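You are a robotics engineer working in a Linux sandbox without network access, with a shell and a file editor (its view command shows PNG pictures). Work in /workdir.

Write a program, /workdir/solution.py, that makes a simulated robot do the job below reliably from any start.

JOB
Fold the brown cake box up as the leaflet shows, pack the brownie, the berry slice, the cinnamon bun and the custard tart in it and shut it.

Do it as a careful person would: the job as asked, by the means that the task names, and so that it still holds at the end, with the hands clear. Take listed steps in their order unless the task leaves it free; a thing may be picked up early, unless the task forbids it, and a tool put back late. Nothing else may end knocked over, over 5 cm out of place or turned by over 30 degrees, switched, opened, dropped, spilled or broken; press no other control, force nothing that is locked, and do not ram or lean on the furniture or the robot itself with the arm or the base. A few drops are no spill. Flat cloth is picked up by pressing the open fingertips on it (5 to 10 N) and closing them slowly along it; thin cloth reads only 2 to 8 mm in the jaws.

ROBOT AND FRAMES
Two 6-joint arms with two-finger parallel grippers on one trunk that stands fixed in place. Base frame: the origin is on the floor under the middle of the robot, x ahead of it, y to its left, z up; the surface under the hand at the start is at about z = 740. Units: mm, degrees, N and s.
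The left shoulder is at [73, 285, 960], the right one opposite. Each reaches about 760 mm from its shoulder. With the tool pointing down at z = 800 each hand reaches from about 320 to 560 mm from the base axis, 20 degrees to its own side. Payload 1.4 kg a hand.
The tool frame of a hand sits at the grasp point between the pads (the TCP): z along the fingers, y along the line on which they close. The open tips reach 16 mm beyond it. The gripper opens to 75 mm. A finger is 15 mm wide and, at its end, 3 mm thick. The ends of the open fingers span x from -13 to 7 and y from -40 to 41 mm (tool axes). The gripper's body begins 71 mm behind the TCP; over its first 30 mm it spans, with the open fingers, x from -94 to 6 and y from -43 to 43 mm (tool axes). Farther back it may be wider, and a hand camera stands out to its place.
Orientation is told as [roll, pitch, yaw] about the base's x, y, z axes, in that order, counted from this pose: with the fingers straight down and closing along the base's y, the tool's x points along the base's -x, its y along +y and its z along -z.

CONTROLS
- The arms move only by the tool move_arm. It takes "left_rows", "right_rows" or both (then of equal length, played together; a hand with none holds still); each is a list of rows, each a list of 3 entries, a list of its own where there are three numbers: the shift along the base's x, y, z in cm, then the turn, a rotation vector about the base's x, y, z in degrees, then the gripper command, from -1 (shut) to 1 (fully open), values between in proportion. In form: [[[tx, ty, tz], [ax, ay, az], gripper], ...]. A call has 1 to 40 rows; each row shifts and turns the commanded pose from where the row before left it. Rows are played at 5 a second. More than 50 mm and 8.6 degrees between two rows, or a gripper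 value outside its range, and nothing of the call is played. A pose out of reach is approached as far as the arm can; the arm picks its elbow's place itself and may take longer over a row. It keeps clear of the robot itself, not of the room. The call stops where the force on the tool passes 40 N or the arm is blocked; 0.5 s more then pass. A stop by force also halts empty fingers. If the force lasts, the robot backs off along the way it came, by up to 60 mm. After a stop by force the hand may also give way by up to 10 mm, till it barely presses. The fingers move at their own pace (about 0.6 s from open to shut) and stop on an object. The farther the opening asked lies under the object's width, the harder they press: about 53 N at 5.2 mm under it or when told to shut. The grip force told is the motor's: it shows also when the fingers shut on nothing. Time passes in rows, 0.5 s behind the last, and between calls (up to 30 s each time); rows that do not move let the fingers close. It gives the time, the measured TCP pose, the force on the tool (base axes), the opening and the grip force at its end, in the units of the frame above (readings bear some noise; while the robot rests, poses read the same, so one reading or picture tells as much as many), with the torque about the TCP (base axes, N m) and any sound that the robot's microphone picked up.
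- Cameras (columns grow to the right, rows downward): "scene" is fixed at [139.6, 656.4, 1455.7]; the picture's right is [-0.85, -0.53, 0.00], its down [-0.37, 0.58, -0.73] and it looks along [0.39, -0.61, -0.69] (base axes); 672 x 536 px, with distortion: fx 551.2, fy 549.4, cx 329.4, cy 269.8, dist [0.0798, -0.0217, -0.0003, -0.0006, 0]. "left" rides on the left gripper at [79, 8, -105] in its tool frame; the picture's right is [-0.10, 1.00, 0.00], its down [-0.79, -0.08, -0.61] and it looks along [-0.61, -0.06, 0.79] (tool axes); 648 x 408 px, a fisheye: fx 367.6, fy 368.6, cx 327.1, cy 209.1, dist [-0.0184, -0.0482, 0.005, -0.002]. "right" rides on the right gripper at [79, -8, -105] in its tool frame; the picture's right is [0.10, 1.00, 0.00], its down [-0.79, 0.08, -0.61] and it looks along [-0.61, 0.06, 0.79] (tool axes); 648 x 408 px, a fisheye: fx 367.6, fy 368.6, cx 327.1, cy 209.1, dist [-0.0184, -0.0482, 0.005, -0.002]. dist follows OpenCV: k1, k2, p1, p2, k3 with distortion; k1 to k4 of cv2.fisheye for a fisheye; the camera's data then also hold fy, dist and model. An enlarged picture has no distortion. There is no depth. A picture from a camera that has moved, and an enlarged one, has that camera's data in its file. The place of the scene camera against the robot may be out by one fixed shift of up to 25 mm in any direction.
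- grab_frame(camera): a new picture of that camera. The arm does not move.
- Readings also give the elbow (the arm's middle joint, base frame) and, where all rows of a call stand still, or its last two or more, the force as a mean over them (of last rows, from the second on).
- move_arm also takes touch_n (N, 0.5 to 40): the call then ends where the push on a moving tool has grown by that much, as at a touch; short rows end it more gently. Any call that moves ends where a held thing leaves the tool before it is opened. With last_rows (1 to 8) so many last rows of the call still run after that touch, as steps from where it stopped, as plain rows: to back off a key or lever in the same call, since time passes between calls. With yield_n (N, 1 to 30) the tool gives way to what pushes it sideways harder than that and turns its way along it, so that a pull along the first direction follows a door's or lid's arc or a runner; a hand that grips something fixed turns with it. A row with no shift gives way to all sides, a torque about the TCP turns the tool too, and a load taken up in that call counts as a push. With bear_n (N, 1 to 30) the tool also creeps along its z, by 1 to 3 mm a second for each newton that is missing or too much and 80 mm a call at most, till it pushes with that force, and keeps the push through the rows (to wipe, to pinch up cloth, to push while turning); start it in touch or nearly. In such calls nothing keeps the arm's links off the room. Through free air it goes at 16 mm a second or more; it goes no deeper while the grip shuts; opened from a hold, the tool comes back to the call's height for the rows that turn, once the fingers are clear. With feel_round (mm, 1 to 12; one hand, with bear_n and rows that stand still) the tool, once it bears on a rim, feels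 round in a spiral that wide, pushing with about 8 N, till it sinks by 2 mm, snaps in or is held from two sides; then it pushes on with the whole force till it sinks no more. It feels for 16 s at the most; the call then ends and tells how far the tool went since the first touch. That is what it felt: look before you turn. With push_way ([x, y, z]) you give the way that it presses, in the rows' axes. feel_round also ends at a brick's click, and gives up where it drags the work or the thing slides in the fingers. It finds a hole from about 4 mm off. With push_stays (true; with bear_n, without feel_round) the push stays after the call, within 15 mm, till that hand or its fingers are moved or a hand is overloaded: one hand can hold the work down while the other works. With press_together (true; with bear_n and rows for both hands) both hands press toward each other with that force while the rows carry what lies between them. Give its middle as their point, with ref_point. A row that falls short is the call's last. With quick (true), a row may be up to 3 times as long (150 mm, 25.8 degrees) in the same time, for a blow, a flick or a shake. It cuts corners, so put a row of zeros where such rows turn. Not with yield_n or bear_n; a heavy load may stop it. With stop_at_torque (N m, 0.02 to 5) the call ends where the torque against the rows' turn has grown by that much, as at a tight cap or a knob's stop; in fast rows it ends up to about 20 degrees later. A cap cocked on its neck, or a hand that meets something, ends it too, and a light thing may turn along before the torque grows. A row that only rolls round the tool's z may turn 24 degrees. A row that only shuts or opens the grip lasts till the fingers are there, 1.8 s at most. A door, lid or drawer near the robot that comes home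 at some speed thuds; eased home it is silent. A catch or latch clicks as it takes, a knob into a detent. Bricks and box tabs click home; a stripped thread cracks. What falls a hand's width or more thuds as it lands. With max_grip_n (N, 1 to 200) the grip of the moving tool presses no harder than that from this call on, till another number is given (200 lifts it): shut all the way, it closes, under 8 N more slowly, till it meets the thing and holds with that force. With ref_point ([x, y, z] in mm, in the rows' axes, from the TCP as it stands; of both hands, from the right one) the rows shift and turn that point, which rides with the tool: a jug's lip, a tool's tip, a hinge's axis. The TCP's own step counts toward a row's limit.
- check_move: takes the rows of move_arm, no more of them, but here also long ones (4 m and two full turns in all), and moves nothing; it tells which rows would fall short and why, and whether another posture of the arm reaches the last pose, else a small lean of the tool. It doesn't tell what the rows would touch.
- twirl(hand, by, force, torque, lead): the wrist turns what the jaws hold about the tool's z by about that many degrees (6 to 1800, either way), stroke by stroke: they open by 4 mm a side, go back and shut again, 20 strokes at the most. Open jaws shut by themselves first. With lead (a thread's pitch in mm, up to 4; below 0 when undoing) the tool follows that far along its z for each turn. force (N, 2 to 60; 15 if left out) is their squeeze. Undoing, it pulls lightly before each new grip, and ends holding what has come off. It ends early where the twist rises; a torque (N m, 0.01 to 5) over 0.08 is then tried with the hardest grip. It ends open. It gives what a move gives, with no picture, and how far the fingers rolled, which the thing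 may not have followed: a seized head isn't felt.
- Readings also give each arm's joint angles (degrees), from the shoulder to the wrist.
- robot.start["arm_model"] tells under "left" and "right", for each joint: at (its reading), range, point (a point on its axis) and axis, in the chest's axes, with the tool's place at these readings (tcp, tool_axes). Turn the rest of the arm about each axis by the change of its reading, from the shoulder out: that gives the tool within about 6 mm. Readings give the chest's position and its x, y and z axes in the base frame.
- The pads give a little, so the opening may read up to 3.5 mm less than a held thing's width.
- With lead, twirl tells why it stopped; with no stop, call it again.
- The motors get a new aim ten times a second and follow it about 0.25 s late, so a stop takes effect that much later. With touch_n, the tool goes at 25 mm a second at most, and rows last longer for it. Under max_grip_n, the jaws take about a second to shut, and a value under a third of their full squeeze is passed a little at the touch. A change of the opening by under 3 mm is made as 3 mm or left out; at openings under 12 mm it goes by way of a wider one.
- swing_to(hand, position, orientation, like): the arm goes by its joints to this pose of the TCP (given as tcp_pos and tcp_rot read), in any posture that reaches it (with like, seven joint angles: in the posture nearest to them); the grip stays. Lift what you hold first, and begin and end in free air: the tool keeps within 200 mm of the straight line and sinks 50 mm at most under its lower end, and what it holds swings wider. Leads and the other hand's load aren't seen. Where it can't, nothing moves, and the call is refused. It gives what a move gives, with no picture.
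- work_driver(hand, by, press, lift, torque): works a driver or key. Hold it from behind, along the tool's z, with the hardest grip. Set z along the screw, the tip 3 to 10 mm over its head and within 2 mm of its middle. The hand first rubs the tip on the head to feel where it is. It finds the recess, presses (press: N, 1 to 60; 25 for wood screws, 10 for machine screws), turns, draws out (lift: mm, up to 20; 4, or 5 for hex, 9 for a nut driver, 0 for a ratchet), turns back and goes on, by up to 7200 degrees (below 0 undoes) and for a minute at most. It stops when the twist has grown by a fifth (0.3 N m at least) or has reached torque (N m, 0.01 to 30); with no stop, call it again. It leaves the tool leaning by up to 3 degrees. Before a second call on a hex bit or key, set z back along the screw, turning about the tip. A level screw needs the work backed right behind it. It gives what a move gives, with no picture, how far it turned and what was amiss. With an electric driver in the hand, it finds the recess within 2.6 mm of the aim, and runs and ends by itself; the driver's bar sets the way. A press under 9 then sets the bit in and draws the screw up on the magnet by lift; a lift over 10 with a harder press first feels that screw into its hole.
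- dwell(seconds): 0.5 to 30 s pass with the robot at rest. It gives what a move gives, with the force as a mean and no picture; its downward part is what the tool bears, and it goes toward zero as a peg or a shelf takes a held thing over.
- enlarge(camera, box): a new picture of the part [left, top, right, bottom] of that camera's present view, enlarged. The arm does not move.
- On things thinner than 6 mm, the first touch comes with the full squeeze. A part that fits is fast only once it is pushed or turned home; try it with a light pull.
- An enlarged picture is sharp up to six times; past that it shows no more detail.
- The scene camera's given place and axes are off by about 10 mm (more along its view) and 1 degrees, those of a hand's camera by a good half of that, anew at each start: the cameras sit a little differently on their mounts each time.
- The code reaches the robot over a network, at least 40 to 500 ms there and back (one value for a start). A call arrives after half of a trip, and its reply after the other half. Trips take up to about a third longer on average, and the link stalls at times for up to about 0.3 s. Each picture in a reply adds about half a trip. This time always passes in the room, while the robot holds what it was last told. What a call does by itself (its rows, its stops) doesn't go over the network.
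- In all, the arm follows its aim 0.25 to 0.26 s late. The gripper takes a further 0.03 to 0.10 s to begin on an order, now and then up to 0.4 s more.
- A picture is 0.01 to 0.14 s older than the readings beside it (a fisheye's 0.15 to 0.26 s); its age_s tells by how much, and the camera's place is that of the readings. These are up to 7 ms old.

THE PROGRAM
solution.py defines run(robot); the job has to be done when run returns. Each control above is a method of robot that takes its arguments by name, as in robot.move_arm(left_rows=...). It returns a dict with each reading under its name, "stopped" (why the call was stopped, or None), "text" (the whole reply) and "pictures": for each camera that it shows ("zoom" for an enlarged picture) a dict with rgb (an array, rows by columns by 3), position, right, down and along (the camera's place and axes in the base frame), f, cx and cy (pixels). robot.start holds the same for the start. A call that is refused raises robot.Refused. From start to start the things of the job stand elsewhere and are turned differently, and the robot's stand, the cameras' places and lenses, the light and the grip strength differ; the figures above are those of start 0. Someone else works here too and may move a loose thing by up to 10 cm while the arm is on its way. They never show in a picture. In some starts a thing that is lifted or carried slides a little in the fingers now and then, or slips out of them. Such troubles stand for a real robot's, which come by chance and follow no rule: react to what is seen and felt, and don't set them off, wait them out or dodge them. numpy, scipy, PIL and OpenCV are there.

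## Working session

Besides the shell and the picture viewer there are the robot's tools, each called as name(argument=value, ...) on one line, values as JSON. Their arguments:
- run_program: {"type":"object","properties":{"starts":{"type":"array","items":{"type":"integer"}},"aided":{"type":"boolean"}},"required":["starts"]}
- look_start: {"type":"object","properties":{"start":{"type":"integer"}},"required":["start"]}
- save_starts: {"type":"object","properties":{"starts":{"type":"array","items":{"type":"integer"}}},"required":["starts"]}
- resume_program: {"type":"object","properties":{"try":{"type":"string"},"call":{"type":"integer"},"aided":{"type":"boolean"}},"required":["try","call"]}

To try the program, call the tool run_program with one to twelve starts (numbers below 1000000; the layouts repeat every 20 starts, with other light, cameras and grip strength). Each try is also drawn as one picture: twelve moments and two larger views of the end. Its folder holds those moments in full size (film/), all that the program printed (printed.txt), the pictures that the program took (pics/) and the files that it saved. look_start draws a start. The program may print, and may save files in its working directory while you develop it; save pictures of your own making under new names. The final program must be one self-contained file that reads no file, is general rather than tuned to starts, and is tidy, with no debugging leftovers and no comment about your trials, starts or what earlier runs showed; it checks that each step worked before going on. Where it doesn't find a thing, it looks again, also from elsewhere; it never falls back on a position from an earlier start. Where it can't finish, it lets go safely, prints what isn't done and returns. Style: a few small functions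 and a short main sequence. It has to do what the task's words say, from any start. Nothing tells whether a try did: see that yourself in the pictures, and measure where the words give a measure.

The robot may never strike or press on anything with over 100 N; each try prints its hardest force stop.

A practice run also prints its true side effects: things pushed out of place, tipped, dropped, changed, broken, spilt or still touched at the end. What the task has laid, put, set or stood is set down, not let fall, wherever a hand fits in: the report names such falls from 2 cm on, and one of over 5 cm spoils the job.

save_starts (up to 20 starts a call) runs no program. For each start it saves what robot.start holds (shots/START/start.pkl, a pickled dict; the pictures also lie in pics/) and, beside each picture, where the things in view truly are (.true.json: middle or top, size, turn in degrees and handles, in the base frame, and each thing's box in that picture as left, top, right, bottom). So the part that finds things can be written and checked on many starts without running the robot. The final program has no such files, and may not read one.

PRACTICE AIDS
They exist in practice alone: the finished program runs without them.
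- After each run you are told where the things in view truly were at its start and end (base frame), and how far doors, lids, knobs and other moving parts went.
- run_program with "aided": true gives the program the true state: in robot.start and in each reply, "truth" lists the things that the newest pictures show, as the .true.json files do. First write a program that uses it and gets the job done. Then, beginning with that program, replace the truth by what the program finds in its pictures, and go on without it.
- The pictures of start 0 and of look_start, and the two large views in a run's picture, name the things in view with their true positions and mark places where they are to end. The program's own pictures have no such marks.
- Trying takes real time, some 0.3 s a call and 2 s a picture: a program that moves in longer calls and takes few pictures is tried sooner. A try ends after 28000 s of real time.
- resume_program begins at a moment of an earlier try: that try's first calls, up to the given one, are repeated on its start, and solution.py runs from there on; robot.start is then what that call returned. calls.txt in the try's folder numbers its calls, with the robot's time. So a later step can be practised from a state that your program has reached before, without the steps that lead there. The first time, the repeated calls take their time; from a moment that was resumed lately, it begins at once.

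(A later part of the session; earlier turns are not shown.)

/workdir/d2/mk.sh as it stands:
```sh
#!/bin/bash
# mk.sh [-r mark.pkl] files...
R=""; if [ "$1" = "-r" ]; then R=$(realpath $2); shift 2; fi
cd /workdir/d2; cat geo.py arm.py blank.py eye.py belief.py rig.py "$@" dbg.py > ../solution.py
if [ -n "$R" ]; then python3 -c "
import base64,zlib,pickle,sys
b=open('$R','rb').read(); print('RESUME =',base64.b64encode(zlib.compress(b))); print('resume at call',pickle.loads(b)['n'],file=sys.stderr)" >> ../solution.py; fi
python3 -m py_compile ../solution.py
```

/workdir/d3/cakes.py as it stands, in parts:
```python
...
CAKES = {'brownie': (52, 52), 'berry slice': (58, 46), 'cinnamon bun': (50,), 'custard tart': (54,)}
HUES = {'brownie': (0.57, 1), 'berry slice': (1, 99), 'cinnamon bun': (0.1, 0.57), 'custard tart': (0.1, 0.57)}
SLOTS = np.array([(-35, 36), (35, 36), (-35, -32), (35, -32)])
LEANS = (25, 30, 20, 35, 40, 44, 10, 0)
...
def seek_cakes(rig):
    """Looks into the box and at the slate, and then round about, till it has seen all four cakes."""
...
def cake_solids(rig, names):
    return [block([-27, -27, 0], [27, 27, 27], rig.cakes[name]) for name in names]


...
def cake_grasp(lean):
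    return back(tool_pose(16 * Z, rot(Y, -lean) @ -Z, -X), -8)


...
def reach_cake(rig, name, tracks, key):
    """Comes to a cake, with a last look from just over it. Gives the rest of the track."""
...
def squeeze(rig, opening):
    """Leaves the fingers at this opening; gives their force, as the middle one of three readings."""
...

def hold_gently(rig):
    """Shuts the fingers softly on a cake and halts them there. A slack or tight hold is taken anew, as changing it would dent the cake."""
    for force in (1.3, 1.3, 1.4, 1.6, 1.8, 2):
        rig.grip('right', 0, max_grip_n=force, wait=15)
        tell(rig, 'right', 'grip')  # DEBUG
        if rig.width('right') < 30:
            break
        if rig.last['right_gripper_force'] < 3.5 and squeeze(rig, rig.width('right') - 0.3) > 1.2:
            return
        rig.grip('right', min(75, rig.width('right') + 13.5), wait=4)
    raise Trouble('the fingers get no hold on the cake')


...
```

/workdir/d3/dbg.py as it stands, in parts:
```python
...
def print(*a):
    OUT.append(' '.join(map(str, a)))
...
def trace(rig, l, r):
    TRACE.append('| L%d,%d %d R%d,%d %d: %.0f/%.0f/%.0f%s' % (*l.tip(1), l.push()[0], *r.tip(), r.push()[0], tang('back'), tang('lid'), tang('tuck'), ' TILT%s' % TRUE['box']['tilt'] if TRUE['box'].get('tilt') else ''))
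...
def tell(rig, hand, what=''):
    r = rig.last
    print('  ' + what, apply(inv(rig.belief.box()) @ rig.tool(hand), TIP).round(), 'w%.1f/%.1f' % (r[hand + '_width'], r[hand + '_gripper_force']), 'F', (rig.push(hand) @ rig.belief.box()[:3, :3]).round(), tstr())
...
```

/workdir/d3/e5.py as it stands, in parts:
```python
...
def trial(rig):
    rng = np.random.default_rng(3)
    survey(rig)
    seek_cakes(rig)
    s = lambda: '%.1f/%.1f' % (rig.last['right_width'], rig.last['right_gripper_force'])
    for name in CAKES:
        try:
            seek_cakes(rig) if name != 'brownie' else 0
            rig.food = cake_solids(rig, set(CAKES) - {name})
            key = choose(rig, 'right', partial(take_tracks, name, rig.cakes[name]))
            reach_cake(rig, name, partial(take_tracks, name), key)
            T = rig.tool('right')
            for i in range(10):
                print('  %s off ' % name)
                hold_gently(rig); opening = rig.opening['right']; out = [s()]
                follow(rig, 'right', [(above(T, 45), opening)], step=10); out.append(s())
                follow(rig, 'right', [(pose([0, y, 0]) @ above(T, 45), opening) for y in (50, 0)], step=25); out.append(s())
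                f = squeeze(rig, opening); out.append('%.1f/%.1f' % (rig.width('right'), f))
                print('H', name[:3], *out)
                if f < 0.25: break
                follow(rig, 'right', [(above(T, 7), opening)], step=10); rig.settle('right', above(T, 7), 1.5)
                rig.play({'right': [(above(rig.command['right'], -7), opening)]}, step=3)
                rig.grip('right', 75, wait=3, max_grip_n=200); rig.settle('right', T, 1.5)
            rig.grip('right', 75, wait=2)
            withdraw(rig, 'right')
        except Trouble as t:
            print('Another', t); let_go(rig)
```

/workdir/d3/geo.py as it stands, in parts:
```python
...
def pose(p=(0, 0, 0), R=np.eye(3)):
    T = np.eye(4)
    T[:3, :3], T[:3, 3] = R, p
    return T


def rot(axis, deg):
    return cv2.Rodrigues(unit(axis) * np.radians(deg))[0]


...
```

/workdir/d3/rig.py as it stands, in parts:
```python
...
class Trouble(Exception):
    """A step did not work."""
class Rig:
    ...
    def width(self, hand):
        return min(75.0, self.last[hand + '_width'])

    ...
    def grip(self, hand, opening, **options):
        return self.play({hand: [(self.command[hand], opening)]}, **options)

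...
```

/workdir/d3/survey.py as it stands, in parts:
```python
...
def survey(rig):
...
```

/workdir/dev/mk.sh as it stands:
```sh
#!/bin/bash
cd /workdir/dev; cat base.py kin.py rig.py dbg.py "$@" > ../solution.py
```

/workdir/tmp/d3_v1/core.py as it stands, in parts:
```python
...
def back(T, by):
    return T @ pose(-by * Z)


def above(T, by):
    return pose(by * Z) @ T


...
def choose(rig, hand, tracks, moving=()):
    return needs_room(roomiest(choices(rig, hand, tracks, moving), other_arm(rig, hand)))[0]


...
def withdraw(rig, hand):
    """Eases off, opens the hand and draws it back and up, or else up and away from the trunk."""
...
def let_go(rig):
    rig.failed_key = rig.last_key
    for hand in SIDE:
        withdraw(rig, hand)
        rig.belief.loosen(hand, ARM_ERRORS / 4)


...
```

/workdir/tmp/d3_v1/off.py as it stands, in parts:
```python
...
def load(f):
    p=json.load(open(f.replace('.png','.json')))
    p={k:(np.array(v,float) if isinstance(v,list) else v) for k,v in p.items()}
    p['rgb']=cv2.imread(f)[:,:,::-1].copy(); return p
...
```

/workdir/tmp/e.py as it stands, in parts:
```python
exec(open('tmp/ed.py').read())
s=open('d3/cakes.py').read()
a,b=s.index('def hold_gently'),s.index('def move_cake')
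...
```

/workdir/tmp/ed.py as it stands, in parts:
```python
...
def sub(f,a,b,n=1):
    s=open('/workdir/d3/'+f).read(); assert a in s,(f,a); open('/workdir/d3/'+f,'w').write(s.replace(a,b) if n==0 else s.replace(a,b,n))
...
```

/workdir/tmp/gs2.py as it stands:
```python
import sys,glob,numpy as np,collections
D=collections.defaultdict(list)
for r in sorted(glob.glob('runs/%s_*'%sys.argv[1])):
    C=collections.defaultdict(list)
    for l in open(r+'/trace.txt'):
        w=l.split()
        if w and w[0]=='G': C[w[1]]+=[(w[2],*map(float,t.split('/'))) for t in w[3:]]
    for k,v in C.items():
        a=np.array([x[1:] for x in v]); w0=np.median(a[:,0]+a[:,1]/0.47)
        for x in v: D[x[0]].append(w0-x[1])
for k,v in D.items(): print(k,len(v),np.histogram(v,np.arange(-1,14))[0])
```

View /workdir/tmp/v.png

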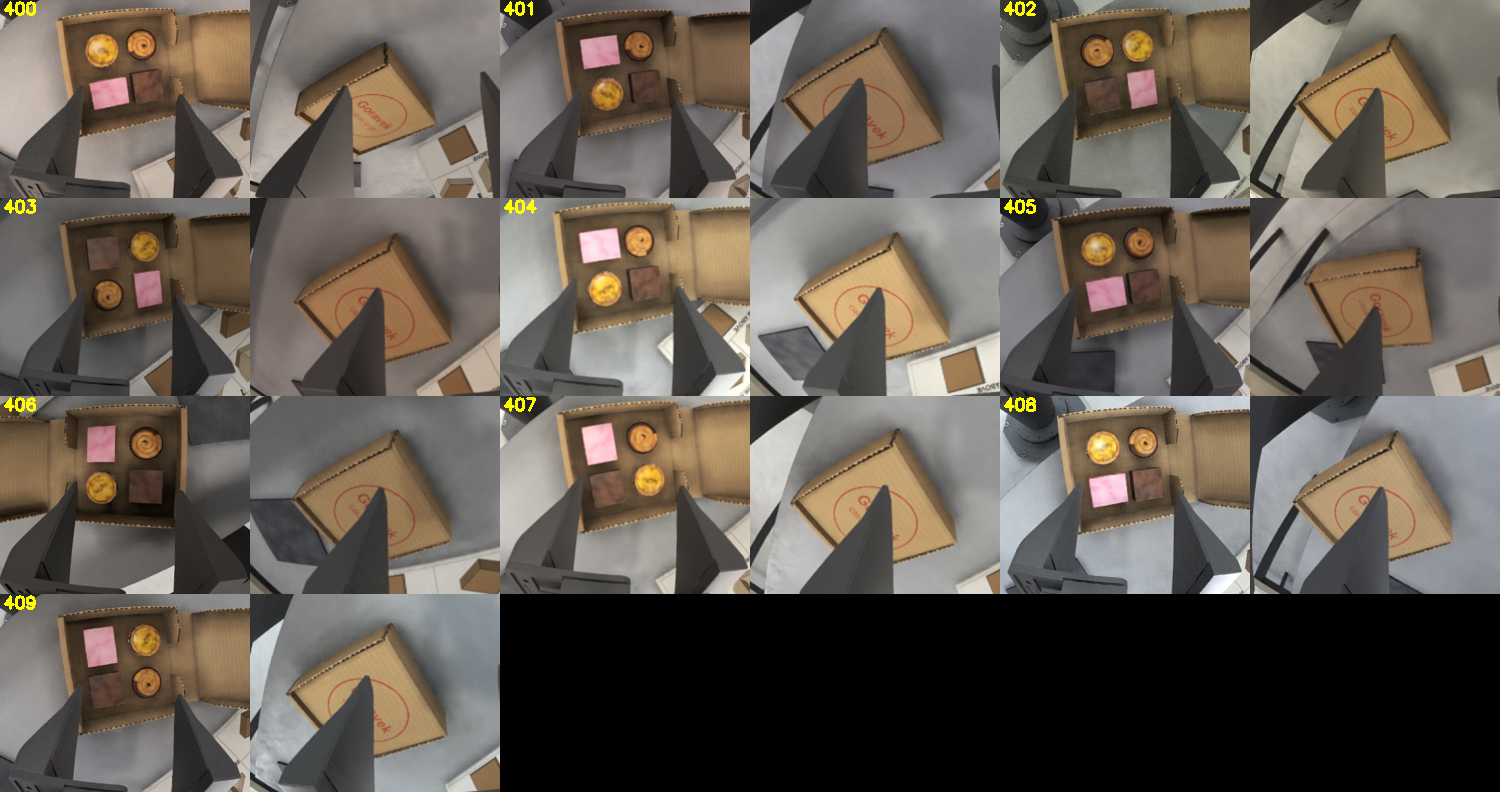

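View /workdir/runs/131_start400/film.png

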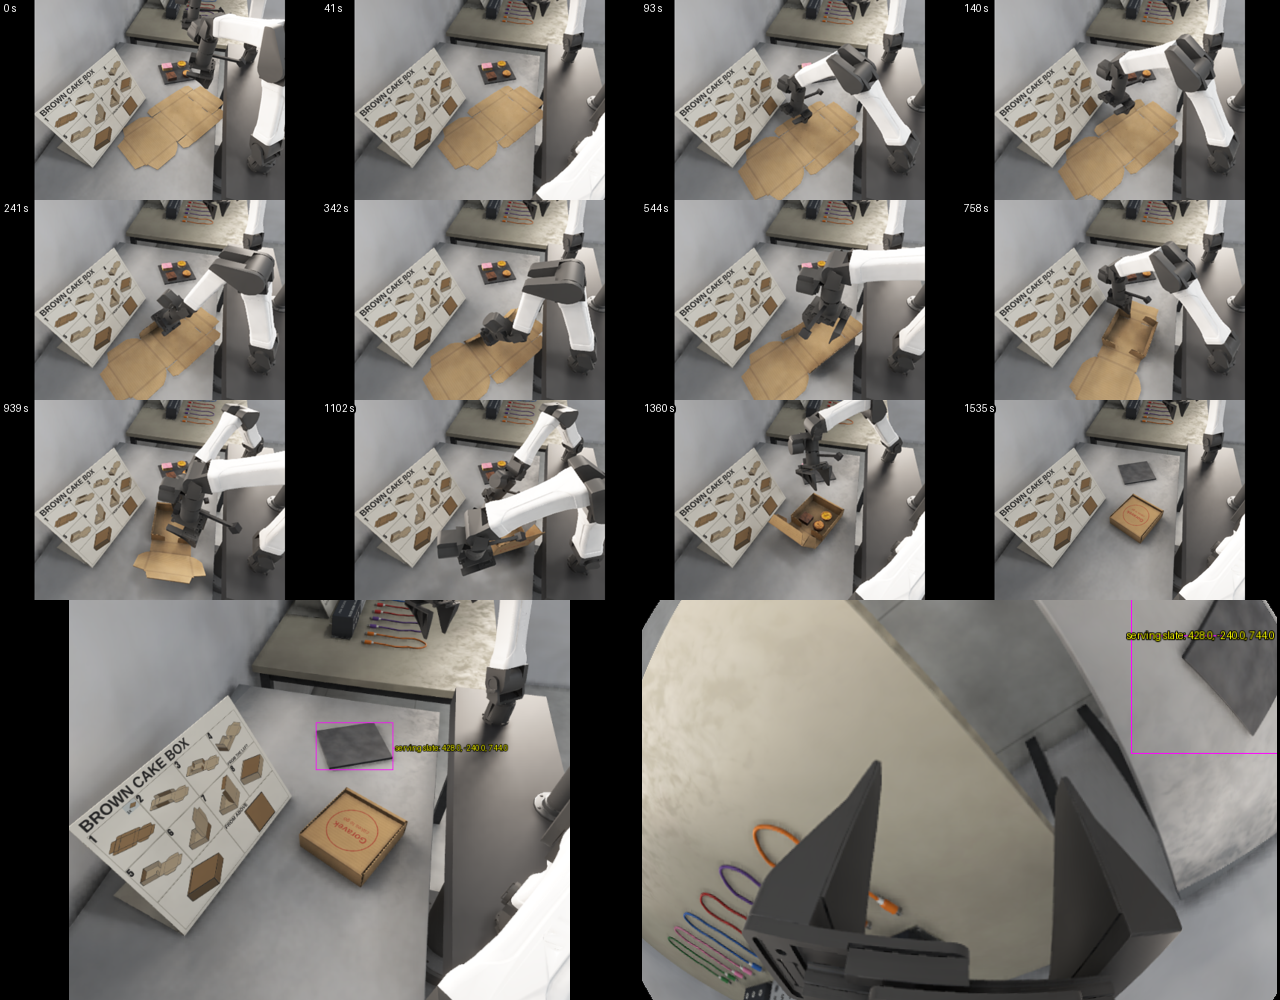

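```bash
cd /workdir && cat > solution.py <<'EOF'
def run(robot):
    s = robot.start
    print(s['right_tcp_pos'], s['right_tcp_rot'], s['right_ft_force'], s['right_width'], s['right_gripper_force'])
    for _ in range(4):
        s = robot.dwell(seconds=0.5)
        print(s['clock'], s['right_width'], s['right_gripper_force'])
EOF
for r in 120_start362 121_start362; do sed -n '/^def trial/,/^def /p' runs/$r/solution.py | head -40; done; sed -n '/^def squeeze/,/^def move_cake/p' tmp/cakes_v7.py; python3 tmp/gs2.py 121
```

```text
def trial(rig):
    rng = np.random.default_rng(3)
    survey(rig)
    seek_cakes(rig)
    s = lambda: '%.1f/%.1f' % (rig.last['right_width'], rig.last['right_gripper_force'])
    for name in CAKES:
        try:
            rig.food = cake_solids(rig, set(CAKES) - {name})
            key = choose(rig, 'right', partial(take_tracks, name, rig.cakes[name]))
            reach_cake(rig, name, partial(take_tracks, name), key)
            rig.grip('right', 0, max_grip_n=1, wait=16)
            w0 = rig.width('right'); print('G', name[:3], 'first', s())
            for cap in (1, 1.5, 2):
                out = []
                for i in range(10 if cap < 2 else 6):
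                    rig.grip('right', w0 + 9 + rng.uniform(0, 3.2), max_grip_n=200, wait=1)
                    rig.grip('right', 0, max_grip_n=cap, wait=7)
                    out.append(s())
                print('G', name[:3], cap, *out)
            for i in range(2):
                rig.grip('right', w0 + 7 + rng.uniform(0, 3.2), max_grip_n=200, wait=1)
                out = []
                while rig.last['right_gripper_force'] < 1.3 and rig.opening['right'] > 33:
                    rig.grip('right', rig.opening['right'] - 3.2, wait=2)
                    out.append('%.1f>' % rig.opening['right'] + s())
                print('S', name[:3], *out)
            rig.grip('right', 75, wait=2)
            withdraw(rig, 'right')
        except Trouble as t:
            print('Another', t); let_go(rig)


import pickle
np.set_printoptions(precision=1, suppress=True, linewidth=200)
LOG = []
import builtins
OUT = []
def print(*a):
def trial(rig):
    rng = np.random.default_rng(3)
    survey(rig)
    seek_cakes(rig)
    s = lambda: '%.1f/%.1f' % (rig.last['right_width'], rig.last['right_gripper_force'])
    for name in CAKES:
        try:
            seek_cakes(rig) if name != 'brownie' else 0
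            rig.food = cake_solids(rig, set(CAKES) - {name})
            key = choose(rig, 'right', partial(take_tracks, name, rig.cakes[name]))
            reach_cake(rig, name, partial(take_tracks, name), key)
            rig.grip('right', 0, max_grip_n=1, wait=16)
            w0 = rig.width('right'); print('G', name[:3], 'first', s())
            T = rig.command['right']
            for i in range(10):
                out = []
                rig.grip('right', w0 + 9 + rng.uniform(0, 3.2), max_grip_n=200, wait=1)
                rig.grip('right', 0, max_grip_n=1, wait=7); out.append(s()); w = rig.width('right') - 0.3
                rig.grip('right', w); out.append(s())
                rig.play({'right': [(above(T, 18), w)]}, step=10); out.append(s())
                rig.play({'right': [(pose([0, y, 0]) @ above(T, 18), w) for y in (20, -20, 0)]}, step=25); out.append(s())
                rig.grip('right', 0, max_grip_n=2, wait=5); out.append(s()); w = rig.width('right') - 0.3
                if w < 33: w = 75; rig.grip('right', 75, wait=4, max_grip_n=200)
                rig.play({'right': [(above(T, -1), w)]}, step=5); out.append(s())
                print('H', name[:3], *out)
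                if w == 75: break
            rig.grip('right', 75, wait=2)
            withdraw(rig, 'right')
        except Trouble as t:
            print('Another', t); let_go(rig)


import pickle
np.set_printoptions(precision=1, suppress=True, linewidth=200)
LOG = []
import builtins
OUT = []
def print(*a):
first 23 [0 1 2 9 4 5 2 0 0 0 0 0 0 0]
```

resume_program(try="131_start400", call=566)

```text
start 400: the program ran to its end; ended at 1405 s after 4 calls; force stops 1, the hardest at 50 N; side effects: berry slice broken; berry slice is still touched; picture: runs/132_start400/film.png
truly, at the start (base frame, mm): brown cake box middle [326.0, 50.0, 741.0], turned -36.0 degrees; brownie middle [448.0, -179.0, 759.0], turned -60.0 degrees; brown cake box inside top [327.0, 51.0, 743.0], turned -36.0 degrees; berry slice middle [490.0, -258.0, 759.0], turned -66.0 degrees; cinnamon bun middle [365.0, -223.0, 761.0], turned -43.0 degrees; custard tart middle [407.0, -300.0, 759.0], turned -63.0 degrees; brown cake box front wall middle [258.0, -46.0, 741.0], turned to -0.0 degrees (shut 90.0, open 0.0); brown cake box wall top middle [241.0, -69.0, 741.0], turned to -0.0 degrees (shut 90.0, open 0.0); brown cake box left front ear middle [167.0, 20.0, 741.0], turned to -0.0 degrees (shut 90.0, open 0.0); brown cake box left side middle [235.0, 115.0, 741.0], turned to 0.0 degrees (shut 90.0, open 0.0); brown cake box inner wall middle [224.0, -92.0, 741.0], turned to 0.0 degrees (shut 90.0, open 0.0); serving slate middle [428.0, -240.0, 744.0], turned -63.0 degrees; brown cake box right front ear middle [349.0, -111.0, 741.0], turned to -0.0 degrees (shut 90.0, open 0.0); brown cake box right side middle [417.0, -16.0, 741.0], turned to 0.0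 degrees (shut 90.0, open 0.0); brown cake box back wall middle [395.0, 145.0, 741.0], turned to -0.0 degrees (shut 90.0, open 0.0); brown cake box left back ear middle [304.0, 210.0, 741.0], turned to 0.0 degrees (shut 90.0, open 0.0)
truly, at the end (base frame, mm): brown cake box middle [365.0, 97.0, 741.0], turned -24.0 degrees; brownie middle [414.0, 116.0, 754.0], turned -114.0 degrees; brown cake box inside top [365.0, 99.0, 743.0], turned -24.0 degrees; berry slice middle [490.0, -258.0, 759.0], turned -65.0 degrees; cinnamon bun middle [349.0, 144.0, 756.0], turned 53.0 degrees; custard tart middle [322.0, 82.0, 754.0], turned -43.0 degrees; serving slate middle [428.0, -240.0, 744.0], turned -63.0 degrees; brown cake box right front ear middle [381.0, -7.0, 767.0], turned to 89.6 degrees (shut 90.0, open 0.0); brown cake box front wall middle [327.0, 13.0, 767.0], turned to 89.5 degrees (shut 90.0, open 0.0); brown cake box wall top middle [328.0, 16.0, 793.0], turned to 84.8 degrees (shut 90.0, open 0.0); brown cake box inner wall middle [330.0, 20.0, 768.0], turned to 94.3 degrees (shut 90.0, open 0.0); brown cake box right side middle [444.0, 61.0, 767.0], turned to 89.1 degrees (shut 90.0, open 0.0); brown cake box left lid wing middle [362.0, 284.0, 842.0], turned to 97.0 degrees (shut 90.0, open 0.0); brown cake box lid flap middle [454.0, 295.0, 922.0], turned to 60.1 degrees (shut 90.0, open 0.0); brown cake box left front ear middle [276.0, 40.0, 767.0], turned to 89.6 degrees (shut 90.0, open 0.0); brown cake box lid middle [441.0, 265.0, 829.0], turned to 45.3 degrees (shut 90.0, open 0.0)
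truly, parts that move: brown cake box front wall turns from 90 (shut) to 0 (open) degrees: -0 at the start, -0 to 90.6 on the way, 89.5 at the end; brown cake box wall top turns from 90 (shut) to 0 (open) degrees: -0 at the start, -0 to 98.2 on the way, 84.8 at the end; brown cake box left front ear turns from 90 (shut) to 0 (open) degrees: -0 at the start, -1.3 to 162.7 on the way, 89.6 at the end; brown cake box left side turns from 90 (shut) to 0 (open) degrees: 0 at the start, 0 to 134.5 on the way, 89.3 at the end; brown cake box inner wall turns from 90 (shut) to 0 (open) degrees: 0 at the start, 0 to 109.1 on the way, 94.3 at the end; brown cake box right front ear turns from 90 (shut) to 0 (open) degrees: -0 at the start, -22.8 to 162.9 on the way, 89.6 at the end; brown cake box right side turns from 90 (shut) to 0 (open) degrees: 0 at the start, 0 to 148.1 on the way, 89.1 at the end; brown cake box back wall turns from 90 (shut) to 0 (open) degrees: -0 at the start, -1.9 to 86.4 on the way, 14.6 at the end
[481.6, -258.9, 770.8] [1.6, -24.5, 17.4] [-1.0, 0.2, 1.3] 34.8 5.9
1400.2 35.0 5.7
1401.6 35.0 5.4
1403.0 35.0 6.3
1404.5 35.0 5.5
```

```bash
cd /workdir && grep -n "max_grip_n" -B6 -A8 tmp/cakes_v7.py | sed -n 1,45p; python3 - <<'EOF'
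import glob,numpy as np,collections
for r in sorted(glob.glob('runs/122_*')):
    C=collections.defaultdict(list)
    for l in open(r+'/trace.txt'):
        w=l.split()
        if w and w[0]=='H':
            a=np.array([list(map(float,t.split('/'))) for t in w[2:]]); C[w[1]].append(a.mean(0))
    out=[]
    for k,v in C.items():
        a=np.array(v); out.append('%s w@2N %.1f'%(k,np.median(a[:,0]+(a[:,1]-2)/0.55)))
    print(r[-3:],*out,sep=' | ')
EOF
cat d3/mk.sh
```

```text
348 | bro w@2N 46.3 | ber w@2N 43.6 | cin w@2N 47.1 | cus w@2N 47.4
352 | bro w@2N 47.7 | ber w@2N 42.0 | cin w@2N 47.8 | cus w@2N 48.7
362 | bro w@2N 46.8 | ber w@2N 52.2
375 | bro w@2N 46.0 | ber w@2N 40.8 | cin w@2N 47.0 | cus w@2N 46.9
376 | bro w@2N 46.3 | ber w@2N 51.9 | cin w@2N 47.7 | cus w@2N 47.2
#!/bin/bash
# mk.sh [-r mark.pkl] files...
R=""; if [ "$1" = "-r" ]; then R=$(realpath $2); shift 2; fi
cd /workdir/d3; cat geo.py arm.py blank.py eye.py belief.py rig.py core.py survey.py "$@" dbg.py > ../solution.py
if [ -n "$R" ]; then python3 -c "
import base64,zlib,pickle,sys
b=open('$R','rb').read(); print('RESUME =',base64.b64encode(zlib.compress(b))); print('resume at call',pickle.loads(b)['n'],file=sys.stderr)" >> ../solution.py; fi
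python3 -m py_compile ../solution.py
```

```bash
cd /workdir && cat > d3/e6.py <<'EOF'


def take_tracks(name, cake, box, angles):
    for lean, turn in product(LEANS, (0, 180, 90, 270) if len(CAKES[name]) > 1 else range(0, 360, 30)):
        T = cake @ pose(R=rot(Z, turn)) @ cake_grasp(lean)
        yield (lean, turn, 0), ([(above(back(T, 60), 25), 75), (above(T, 35), 75), (T, 75)], [(above(T, 40), 0)])


def trial(rig):
    rng = np.random.default_rng(3)
    survey(rig)
    seek_cakes(rig)
    s = lambda: '%.1f/%.1f' % (rig.last['right_width'], rig.last['right_gripper_force'])
    for name in CAKES:
        try:
            seek_cakes(rig) if name != 'brownie' else 0
            rig.food = cake_solids(rig, set(CAKES) - {name})
            key = choose(rig, 'right', partial(take_tracks, name, rig.cakes[name]))
            if name == 'brownie':
                for target in (0, 43, 43, 0, 20):
                    rig.grip('right', 75, wait=3, max_grip_n=200); t = rig.last['clock']; out = []
                    for i in range(3):
                        rig.grip('right', target, max_grip_n=1.3); out.append('%.1fs:' % (rig.last['clock'] - t) + s())
                    print('A', target, *out)
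                rig.grip('right', 75, wait=3, max_grip_n=200)
            reach_cake(rig, name, partial(take_tracks, name), key)
            size = CAKES[name]; least = 44 if len(size) == 1 else size[key[1] % 180 == 0] - 9
            out = []
            for i in range(24):
                t = rig.last['clock']
                rig.grip('right', least, max_grip_n=1.3, wait=15 if i % 3 == 0 else 9)
                out.append(s())
                rig.grip('right', 75 if i % 3 == 2 else least + 16 + rng.uniform(0, 3), wait=4)
            print('G', name[:3], least, *out)
            rig.grip('right', 75, wait=2, max_grip_n=200)
            withdraw(rig, 'right')
        except Trouble as t:
            print('Another', t); let_go(rig)
EOF
d3/mk.sh carry.py sides.py flaps.py front.py lid.py cakes.py close.py e6.py
```

```text
(no output)
```

run_program(starts=[400,383,376], aided=true)

```text
start 400: the program ran to its end; ended at 816 s after 282 calls; force stops 0; side effects: none; picture: runs/133_start400/film.png
truly, at the start (base frame, mm): brown cake box middle [326.0, 50.0, 741.0], turned -36.0 degrees; brownie middle [448.0, -179.0, 759.0], turned -60.0 degrees; brown cake box inside top [327.0, 51.0, 743.0], turned -36.0 degrees; berry slice middle [490.0, -258.0, 759.0], turned -66.0 degrees; cinnamon bun middle [365.0, -223.0, 761.0], turned -43.0 degrees; custard tart middle [407.0, -300.0, 759.0], turned -63.0 degrees; brown cake box front wall middle [258.0, -46.0, 741.0], turned to -0.0 degrees (shut 90.0, open 0.0); brown cake box wall top middle [241.0, -69.0, 741.0], turned to -0.0 degrees (shut 90.0, open 0.0); brown cake box left front ear middle [167.0, 20.0, 741.0], turned to -0.0 degrees (shut 90.0, open 0.0); brown cake box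 left side middle [235.0, 115.0, 741.0], turned to 0.0 degrees (shut 90.0, open 0.0); brown cake box inner wall middle [224.0, -92.0, 741.0], turned to 0.0 degrees (shut 90.0, open 0.0); serving slate middle [428.0, -240.0, 744.0], turned -63.0 degrees; brown cake box right front ear middle [349.0, -111.0, 741.0], turned to -0.0 degrees (shut 90.0, open 0.0); brown cake box right side middle [417.0, -16.0, 741.0], turned to 0.0 degrees (shut 90.0, open 0.0); brown cake box back wall middle [395.0, 145.0, 741.0], turned to -0.0 degrees (shut 90.0, open 0.0); brown cake box left back ear middle [304.0, 210.0, 741.0], turned to 0.0 degrees (shut 90.0, open 0.0)
truly, at the end (base frame, mm): brown cake box middle [326.0, 50.0, 741.0], turned -36.0 degrees; brownie middle [442.0, -205.0, 759.0], turned -57.0 degrees; brown cake box inside top [327.0, 51.0, 743.0], turned -36.0 degrees; berry slice middle [490.0, -256.0, 759.0], turned -66.0 degrees; cinnamon bun middle [366.0, -223.0, 761.0], turned -44.0 degrees; custard tart middle [407.0, -300.0, 759.0], turned -66.0 degrees; serving slate middle [428.0, -240.0, 744.0], turned -63.0 degrees; brown cake box right front ear middle [349.0, -111.0, 741.0], turned to -0.0 degrees (shut 90.0, open 0.0); brown cake box inner wall middle [224.0, -92.0, 741.0], turned to 0.0 degrees (shut 90.0, open 0.0); brown cake box right side middle [417.0, -16.0, 741.0], turned to 0.0 degrees (shut 90.0, open 0.0); brown cake box wall top middle [241.0, -69.0, 741.0], turned to -0.0 degrees (shut 90.0, open 0.0); brown cake box front wall middle [258.0, -46.0, 741.0], turned to -0.0 degrees (shut 90.0, open 0.0); brown cake box left lid wing middle [379.0, 298.0, 741.0], turned to 0.0 degrees (shut 90.0, open 0.0); brown cake box right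 back ear middle [485.0, 79.0, 741.0], turned to 0.0 degrees (shut 90.0, open 0.0); brown cake box left front ear middle [167.0, 20.0, 741.0], turned to -0.0 degrees (shut 90.0, open 0.0); brown cake box left back ear middle [304.0, 210.0, 741.0], turned to 0.0 degrees (shut 90.0, open 0.0)
truly, parts that move: brown cake box front wall turns from 90 (shut) to 0 (open) degrees: -0 at the start, -0 to -0 on the way, -0 at the end; brown cake box wall top turns from 90 (shut) to 0 (open) degrees: -0 at the start, -0 to -0 on the way, -0 at the end; brown cake box left front ear turns from 90 (shut) to 0 (open) degrees: -0 at the start, -0 to -0 on the way, -0 at the end; brown cake box left side turns from 90 (shut) to 0 (open) degrees: 0 at the start, 0 to 0 on the way, 0 at the end; brown cake box inner wall turns from 90 (shut) to 0 (open) degrees: 0 at the start, 0 to 0 on the way, 0 at the end; brown cake box right front ear turns from 90 (shut) to 0 (open) degrees: -0 at the start, -0 to -0 on the way, -0 at the end; brown cake box right side turns from 90 (shut) to 0 (open) degrees: 0 at the start, 0 to 0 on the way, 0 at the end; brown cake box back wall turns from 90 (shut) to 0 (open) degrees: -0 at the start, -0 to -0 on the way, -0 at the end
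| 0 retries

start 383: the program ran to its end; ended at 763 s after 288 calls; force stops 0; side effects: none; picture: runs/133_start383/film.png
truly, at the start (base frame, mm): brown cake box middle [283.0, -35.0, 741.0], turned -13.0 degrees; brownie middle [447.0, -247.0, 759.0], turned -48.0 degrees; brown cake box inside top [284.0, -34.0, 743.0], turned -13.0 degrees; berry slice middle [503.0, -316.0, 759.0], turned -54.0 degrees; cinnamon bun middle [374.0, -307.0, 761.0], turned -31.0 degrees; custard tart middle [430.0, -374.0, 759.0], turned -51.0 degrees; brown cake box left side middle [174.0, -11.0, 741.0], turned to 0.0 degrees (shut 90.0, open 0.0); brown cake box back wall middle [309.0, 79.0, 741.0], turned to -0.0 degrees (shut 90.0, open 0.0); brown cake box right side middle [393.0, -60.0, 741.0], turned to 0.0 degrees (shut 90.0, open 0.0); brown cake box front wall middle [258.0, -150.0, 741.0], turned to -0.0 degrees (shut 90.0, open 0.0); brown cake box wall top middle [251.0, -178.0, 741.0], turned to -0.0 degrees (shut 90.0, open 0.0); brown cake box left back ear middle [200.0, 103.0, 741.0], turned to 0.0 degrees (shut 90.0, open 0.0); brown cake box left front ear middle [148.0, -125.0, 741.0], turned to -0.0 degrees (shut 90.0, open 0.0); brown cake box right back ear middle [418.0, 54.0, 741.0], turned to 0.0 degrees (shut 90.0, open 0.0); serving slate middle [439.0, -311.0, 744.0], turned -51.0 degrees; brown cake box right front ear middle [367.0, -174.0, 741.0], turned to -0.0 degrees (shut 90.0, open 0.0)
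truly, at the end (base frame, mm): brown cake box middle [283.0, -35.0, 741.0], turned -13.0 degrees; brownie middle [450.0, -250.0, 759.0], turned -49.0 degrees; brown cake box inside top [284.0, -34.0, 743.0], turned -13.0 degrees; berry slice middle [508.0, -325.0, 759.0], turned -55.0 degrees; cinnamon bun middle [374.0, -306.0, 761.0], turned -31.0 degrees; custard tart middle [432.0, -373.0, 759.0], turned -54.0 degrees; serving slate middle [439.0, -311.0, 744.0], turned -51.0 degrees; brown cake box right front ear middle [367.0, -174.0, 741.0], turned to -0.0 degrees (shut 90.0, open 0.0); brown cake box inner wall middle [245.0, -206.0, 741.0], turned to 0.0 degrees (shut 90.0, open 0.0); brown cake box wall top middle [251.0, -178.0, 741.0], turned to -0.0 degrees (shut 90.0, open 0.0); brown cake box front wall middle [258.0, -150.0, 741.0], turned to -0.0 degrees (shut 90.0, open 0.0); brown cake box right side middle [393.0, -60.0, 741.0], turned to 0.0 degrees (shut 90.0, open 0.0); brown cake box lid flap middle [357.0, 293.0, 741.0], turned to 0.0 degrees (shut 90.0, open 0.0); brown cake box left front ear middle [148.0, -125.0, 741.0], turned to -0.0 degrees (shut 90.0, open 0.0); brown cake box left lid wing middle [235.0, 214.0, 741.0], turned to 0.0 degrees (shut 90.0, open 0.0); brown cake box lid middle [334.0, 189.0, 741.0], turned to 0.0 degrees (shut 90.0, open 0.0)
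truly, parts that move: brown cake box left side turns from 90 (shut) to 0 (open) degrees: 0 at the start, 0 to 0 on the way, 0 at the end; brown cake box back wall turns from 90 (shut) to 0 (open) degrees: -0 at the start, -0 to -0 on the way, -0 at the end; brown cake box right side turns from 90 (shut) to 0 (open) degrees: 0 at the start, 0 to 0 on the way, 0 at the end; brown cake box front wall turns from 90 (shut) to 0 (open) degrees: -0 at the start, -0 to -0 on the way, -0 at the end; brown cake box wall top turns from 90 (shut) to 0 (open) degrees: -0 at the start, -0 to -0 on the way, -0 at the end; brown cake box left back ear turns from 90 (shut) to 0 (open) degrees: 0 at the start, 0 to 0 on the way, 0 at the end; brown cake box left front ear turns from 90 (shut) to 0 (open) degrees: -0 at the start, -0 to -0 on the way, -0 at the end; brown cake box right back ear turns from 90 (shut) to 0 (open) degrees: 0 at the start, 0 to 0 on the way, 0 at the end
| 0 retries

start 376: the program ran to its end; ended at 778 s after 304 calls; force stops 0; side effects: none; picture: runs/133_start376/film.png
truly, at the start (base frame, mm): brown cake box middle [338.0, 130.0, 741.0], turned -20.0 degrees; brownie middle [301.0, -254.0, 759.0], turned 14.0 degrees; brown cake box inside top [339.0, 131.0, 743.0], turned -20.0 degrees; berry slice middle [388.0, -236.0, 759.0], turned 8.0 degrees; cinnamon bun middle [320.0, -346.0, 761.0], turned 31.0 degrees; custard tart middle [406.0, -327.0, 759.0], turned 11.0 degrees; brown cake box wall top middle [289.0, -8.0, 741.0], turned to -0.0 degrees (shut 90.0, open 0.0); brown cake box front wall middle [299.0, 19.0, 741.0], turned to -0.0 degrees (shut 90.0, open 0.0); brown cake box inner wall middle [280.0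, -35.0, 741.0], turned to 0.0 degrees (shut 90.0, open 0.0); serving slate middle [354.0, -290.0, 744.0], turned 11.0 degrees; brown cake box left front ear middle [193.0, 57.0, 741.0], turned to -0.0 degrees (shut 90.0, open 0.0); brown cake box right front ear middle [404.0, -19.0, 741.0], turned to -0.0 degrees (shut 90.0, open 0.0); brown cake box left side middle [233.0, 168.0, 741.0], turned to 0.0 degrees (shut 90.0, open 0.0); brown cake box right side middle [444.0, 92.0, 741.0], turned to 0.0 degrees (shut 90.0, open 0.0); brown cake box back wall middle [378.0, 240.0, 741.0], turned to -0.0 degrees (shut 90.0, open 0.0); brown cake box left back ear middle [272.0, 277.0, 741.0], turned to 0.0 degrees (shut 90.0, open 0.0)
truly, at the end (base frame, mm): brown cake box middle [338.0, 130.0, 741.0], turned -20.0 degrees; brownie middle [301.0, -250.0, 759.0], turned 14.0 degrees; brown cake box inside top [339.0, 131.0, 743.0], turned -20.0 degrees; berry slice middle [389.0, -234.0, 759.0], turned 8.0 degrees; cinnamon bun middle [319.0, -346.0, 761.0], turned 33.0 degrees; custard tart middle [404.0, -329.0, 759.0], turned 11.0 degrees; serving slate middle [354.0, -290.0, 744.0], turned 11.0 degrees; brown cake box left lid wing middle [320.0, 383.0, 741.0], turned to 0.0 degrees (shut 90.0, open 0.0); brown cake box right front ear middle [404.0, -19.0, 741.0], turned to -0.0 degrees (shut 90.0, open 0.0); brown cake box lid flap middle [451.0, 447.0, 741.0], turned to 0.0 degrees (shut 90.0, open 0.0); brown cake box inner wall middle [280.0, -35.0, 741.0], turned to 0.0 degrees (shut 90.0, open 0.0); brown cake box wall top middle [289.0, -8.0, 741.0], turned to -0.0 degrees (shut 90.0, open 0.0); brown cake box lid middle [415.0, 346.0, 741.0], turned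 to 0.0 degrees (shut 90.0, open 0.0); brown cake box left back ear middle [272.0, 277.0, 741.0], turned to 0.0 degrees (shut 90.0, open 0.0); brown cake box front wall middle [299.0, 19.0, 741.0], turned to -0.0 degrees (shut 90.0, open 0.0); brown cake box back wall middle [378.0, 240.0, 741.0], turned to -0.0 degrees (shut 90.0, open 0.0)
truly, parts that move: brown cake box wall top turns from 90 (shut) to 0 (open) degrees: -0 at the start, -0 to -0 on the way, -0 at the end; brown cake box front wall turns from 90 (shut) to 0 (open) degrees: -0 at the start, -0 to -0 on the way, -0 at the end; brown cake box inner wall turns from 90 (shut) to 0 (open) degrees: 0 at the start, 0 to 0 on the way, 0 at the end; brown cake box left front ear turns from 90 (shut) to 0 (open) degrees: -0 at the start, -0 to -0 on the way, -0 at the end; brown cake box right front ear turns from 90 (shut) to 0 (open) degrees: -0 at the start, -0 to -0 on the way, -0 at the end; brown cake box left side turns from 90 (shut) to 0 (open) degrees: 0 at the start, 0 to 0 on the way, 0 at the end; brown cake box right side turns from 90 (shut) to 0 (open) degrees: 0 at the start, 0 to 0 on the way, 0 at the end; brown cake box back wall turns from 90 (shut) to 0 (open) degrees: -0 at the start, -0 to -0 on the way, -0 at the end
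| 0 retries
```

```bash
cd /workdir && for d in runs/133_*; do echo $d; grep -E '^(A|G) ' $d/trace.txt; done
```

```text
runs/133_start376
A 0 5.5s:0.4/0.1 6.4s:0.4/0.0 7.3s:0.4/0.0
A 43 2.9s:42.0/0.0 3.8s:42.0/0.2 4.8s:42.0/0.1
A 43 2.7s:42.0/0.1 3.5s:42.0/0.0 4.4s:42.0/0.0
A 0 5.5s:0.0/0.0 6.3s:0.0/0.0 7.2s:0.0/0.1
A 20 4.3s:18.0/0.0 5.6s:20.9/0.2 7.0s:17.8/0.0
G bro 43 46.0/2.0 46.4/1.7 46.9/1.8 47.3/1.5 46.0/2.6 45.3/2.8 47.3/1.1 46.9/1.9 46.2/2.3 47.3/0.8 47.7/1.1 47.1/2.1 47.3/1.3 47.7/1.7 47.3/1.5 47.3/1.0 46.6/2.0 48.0/1.3 47.3/1.6 47.7/1.5 49.1/0.9 47.3/1.9 44.9/3.1 46.4/2.0
G ber 37 41.4/1.7 40.9/1.9 39.4/3.4 41.4/1.4 40.0/2.8 41.4/1.6 41.4/1.5 40.9/2.6 40.5/2.1 41.4/1.7 41.8/1.6 40.3/2.1 40.7/2.2 40.3/2.6 39.4/2.7 41.4/1.8 41.8/1.2 40.3/2.2 41.4/1.2 40.7/2.1 43.1/0.9 41.6/1.4 40.9/1.8 40.5/1.8
G cin 44 42.9/4.7 45.1/3.0 45.1/2.6 46.0/2.4 46.2/1.8 48.4/1.4 47.5/1.9 48.0/1.4 45.3/3.0 47.5/2.0 45.5/2.2 48.0/1.7 47.3/1.7 48.6/1.2 45.1/3.0 47.5/1.8 45.5/2.8 46.0/2.5 45.1/3.1 47.3/1.7 45.8/2.9 47.1/2.3 45.1/2.7 47.7/1.2
G cus 44 49.9/1.8 51.3/1.0 52.4/0.7 51.3/1.0 52.4/1.8 51.5/0.6 51.3/1.2 50.4/0.9 51.7/1.2 50.8/0.8 51.0/0.4 52.4/0.7 51.3/0.9 52.6/1.5 49.7/0.6 51.0/0.7 50.2/0.9 50.4/1.0 51.3/1.2 51.5/0.5 50.6/1.5 50.8/1.6 49.9/0.3 50.4/1.3
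runs/133_start383
A 0 5.6s:0.0/0.0 6.5s:0.0/0.0 7.5s:0.0/0.0
A 43 3.0s:41.6/0.0 3.9s:41.6/0.1 4.8s:41.6/0.0
A 43 2.7s:41.6/0.1 3.7s:41.6/0.1 4.6s:41.6/0.1
A 0 5.6s:0.0/18.4 6.5s:0.0/18.2 7.5s:0.0/18.6
A 20 4.2s:18.1/0.1 5.6s:21.0/0.3 7.1s:17.8/0.1
G bro 43 47.5/1.6 45.1/2.7 46.6/1.8 47.0/1.5 49.4/0.9 46.8/1.2 46.4/1.4 46.8/1.9 46.4/2.2 46.6/1.7 48.9/0.7 43.3/5.1 46.4/1.9 46.0/2.2 49.1/0.9 47.5/1.4 47.0/1.6 47.2/1.9 47.5/1.9 46.8/1.9 49.1/1.0 46.6/2.3 48.9/1.9 46.4/2.4
G ber 49 53.3/1.3 52.9/2.5 53.3/1.8 53.5/1.4 51.9/2.0 53.3/1.2 52.5/1.6 52.1/2.2 52.5/2.4 53.3/1.6 52.7/1.7 53.1/1.4 53.5/0.8 52.1/2.2 51.7/1.7 52.9/1.4 53.3/1.9 51.9/2.4 53.1/1.5 51.0/2.4 55.2/0.8 53.3/1.6 52.7/1.7 52.3/2.8
G cin 44 46.2/2.8 50.4/1.0 50.0/0.7 47.5/1.7 48.1/1.7 49.4/0.8 46.2/3.1 46.6/2.8 45.8/3.1 46.0/2.9 49.4/1.3 46.6/2.3 47.2/2.0 50.4/0.6 48.9/1.2 46.2/3.1 50.4/1.2 48.7/0.8 46.0/3.1 48.3/1.7 46.0/3.2 46.2/2.3 50.6/1.0 47.0/1.9
G cus 44 46.2/3.0 50.6/0.9 48.9/1.3 46.6/3.3 48.9/1.2 46.2/2.8 46.2/2.5 50.6/0.5 46.0/3.5 46.4/2.8 46.8/3.1 46.4/2.9 43.5/5.4 47.0/2.6 48.5/1.6 46.6/3.0 48.9/1.3 48.3/1.4 46.6/2.0 46.6/2.7 46.0/2.9 46.4/2.5 45.8/2.8 46.4/2.5
runs/133_start400
A 0 5.8s:0.1/0.0 7.0s:0.1/0.0 8.1s:0.1/0.0
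A 43 3.1s:42.0/0.1 4.3s:42.0/0.0 5.5s:42.0/0.0
A 43 2.9s:42.1/0.0 4.1s:42.1/0.1 5.3s:42.1/0.1
A 0 5.7s:0.1/0.1 6.9s:0.1/0.0 8.1s:0.1/0.1
A 20 4.4s:17.8/0.1 6.1s:20.8/0.0 7.7s:20.8/0.0
G bro 43 47.5/1.5 46.9/1.8 46.6/2.2 47.4/1.5 48.8/1.1 49.1/0.6 47.4/2.2 46.0/3.0 47.5/2.4 47.4/1.4 47.0/2.1 46.6/2.2 44.6/4.2 46.1/2.4 46.6/2.2 46.2/2.0 47.6/2.0 47.3/1.8 47.4/1.6 47.0/1.8 49.4/1.5 47.4/1.5 49.7/0.4 49.9/0.8
G ber 49 53.4/1.7 50.8/3.0 53.0/1.5 53.4/1.4 52.0/2.3 53.4/1.7 53.4/1.8 52.8/1.8 51.7/2.0 53.0/1.8 52.7/1.6 50.6/2.9 53.0/1.6 52.6/1.5 54.8/1.0 53.2/1.9 52.9/1.8 53.3/0.9 53.4/1.5 52.8/2.0 55.1/0.7 53.4/1.7 54.7/0.9 53.2/1.7
G cin 44 47.6/2.2 49.0/1.9 46.3/2.7 46.6/2.3 48.0/1.4 44.0/5.0 46.4/2.6 50.8/0.6 49.2/1.4 46.6/2.8 49.0/2.0 46.6/2.9 47.2/2.6 50.4/1.3 46.2/3.2 47.6/2.2 49.0/1.0 47.5/2.7 46.6/3.0 49.0/1.4 49.2/1.4 46.4/3.0 46.1/3.0 43.4/5.6
G cus 44 50.8/1.0 47.4/2.2 47.0/2.5 46.4/3.2 46.8/2.8 51.0/0.3 46.4/3.0 49.7/1.5 48.2/2.5 47.6/2.3 50.9/1.0 49.8/1.4 46.6/3.1 47.5/2.1 49.0/1.3 49.3/1.7 49.6/1.1 47.0/2.7 44.4/5.0 46.9/2.6 49.2/1.6 49.4/1.4 50.8/0.4 49.1/1.2
```

```bash
cd /workdir && python3 - <<'EOF'
exec(open('tmp/ed.py').read())
sub('cakes.py', "SLOTS = np.array(", "SQUEEZED = {'brownie': (45, 45), 'berry slice': (51, 39), 'cinnamon bun': (45, 45), 'custard tart': (45, 45)}  # with no dent yet\nSLOTS = np.array(")
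s=open('d3/cakes.py').read()
a=s.index('def hold_gently'); b=s.index('def move_cake')
s=s[:a]+'''def hold_gently(rig, least):
    """Closes softly on a cake, no farther than to this opening, and halts. A slack or tight hold is taken anew, as changing it would dent."""
    for force in (1.3, 1.4, 1.6, 1.8, 2, 2.2):
        rig.grip('right', least + 0.7, max_grip_n=force, wait=15)
        tell(rig, 'right', 'grip')  # DEBUG
        if rig.last['right_gripper_force'] < 3.5:
            if squeeze(rig, rig.width('right') - 0.3) > 1.2:
                return
            if rig.width('right') < least + 1:  # the cake is narrower than thought
                least -= 3
        rig.grip('right', 75, wait=4)
    raise Trouble('the fingers get no hold on the cake')


'''+s[b:]
s=s.replace("    hold_gently(rig)\n","    hold_gently(rig, SQUEEZED[name][key[1] % 180 == 0])\n")
open('d3/cakes.py','w').write(s)
sub('e5.py','hold_gently(rig);','hold_gently(rig, SQUEEZED[name][key[1] % 180 == 0]);')
import pickle,numpy as np
L=pickle.load(open('runs/133_start400/log.pkl','rb'))
w=np.array([e['r']['right_width'] for e in L if e.get('cmd')]); print(w[60:80])
EOF
d3/mk.sh carry.py sides.py flaps.py front.py lid.py cakes.py close.py e5.py
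```

```text
[59.2 46.6 74.6 44.6 61.6 46.1 59.2 46.6 74.6 46.2 60.2 47.6 60.6 47.3
 75.  47.4 60.4 47.  61.1 49.4]
```

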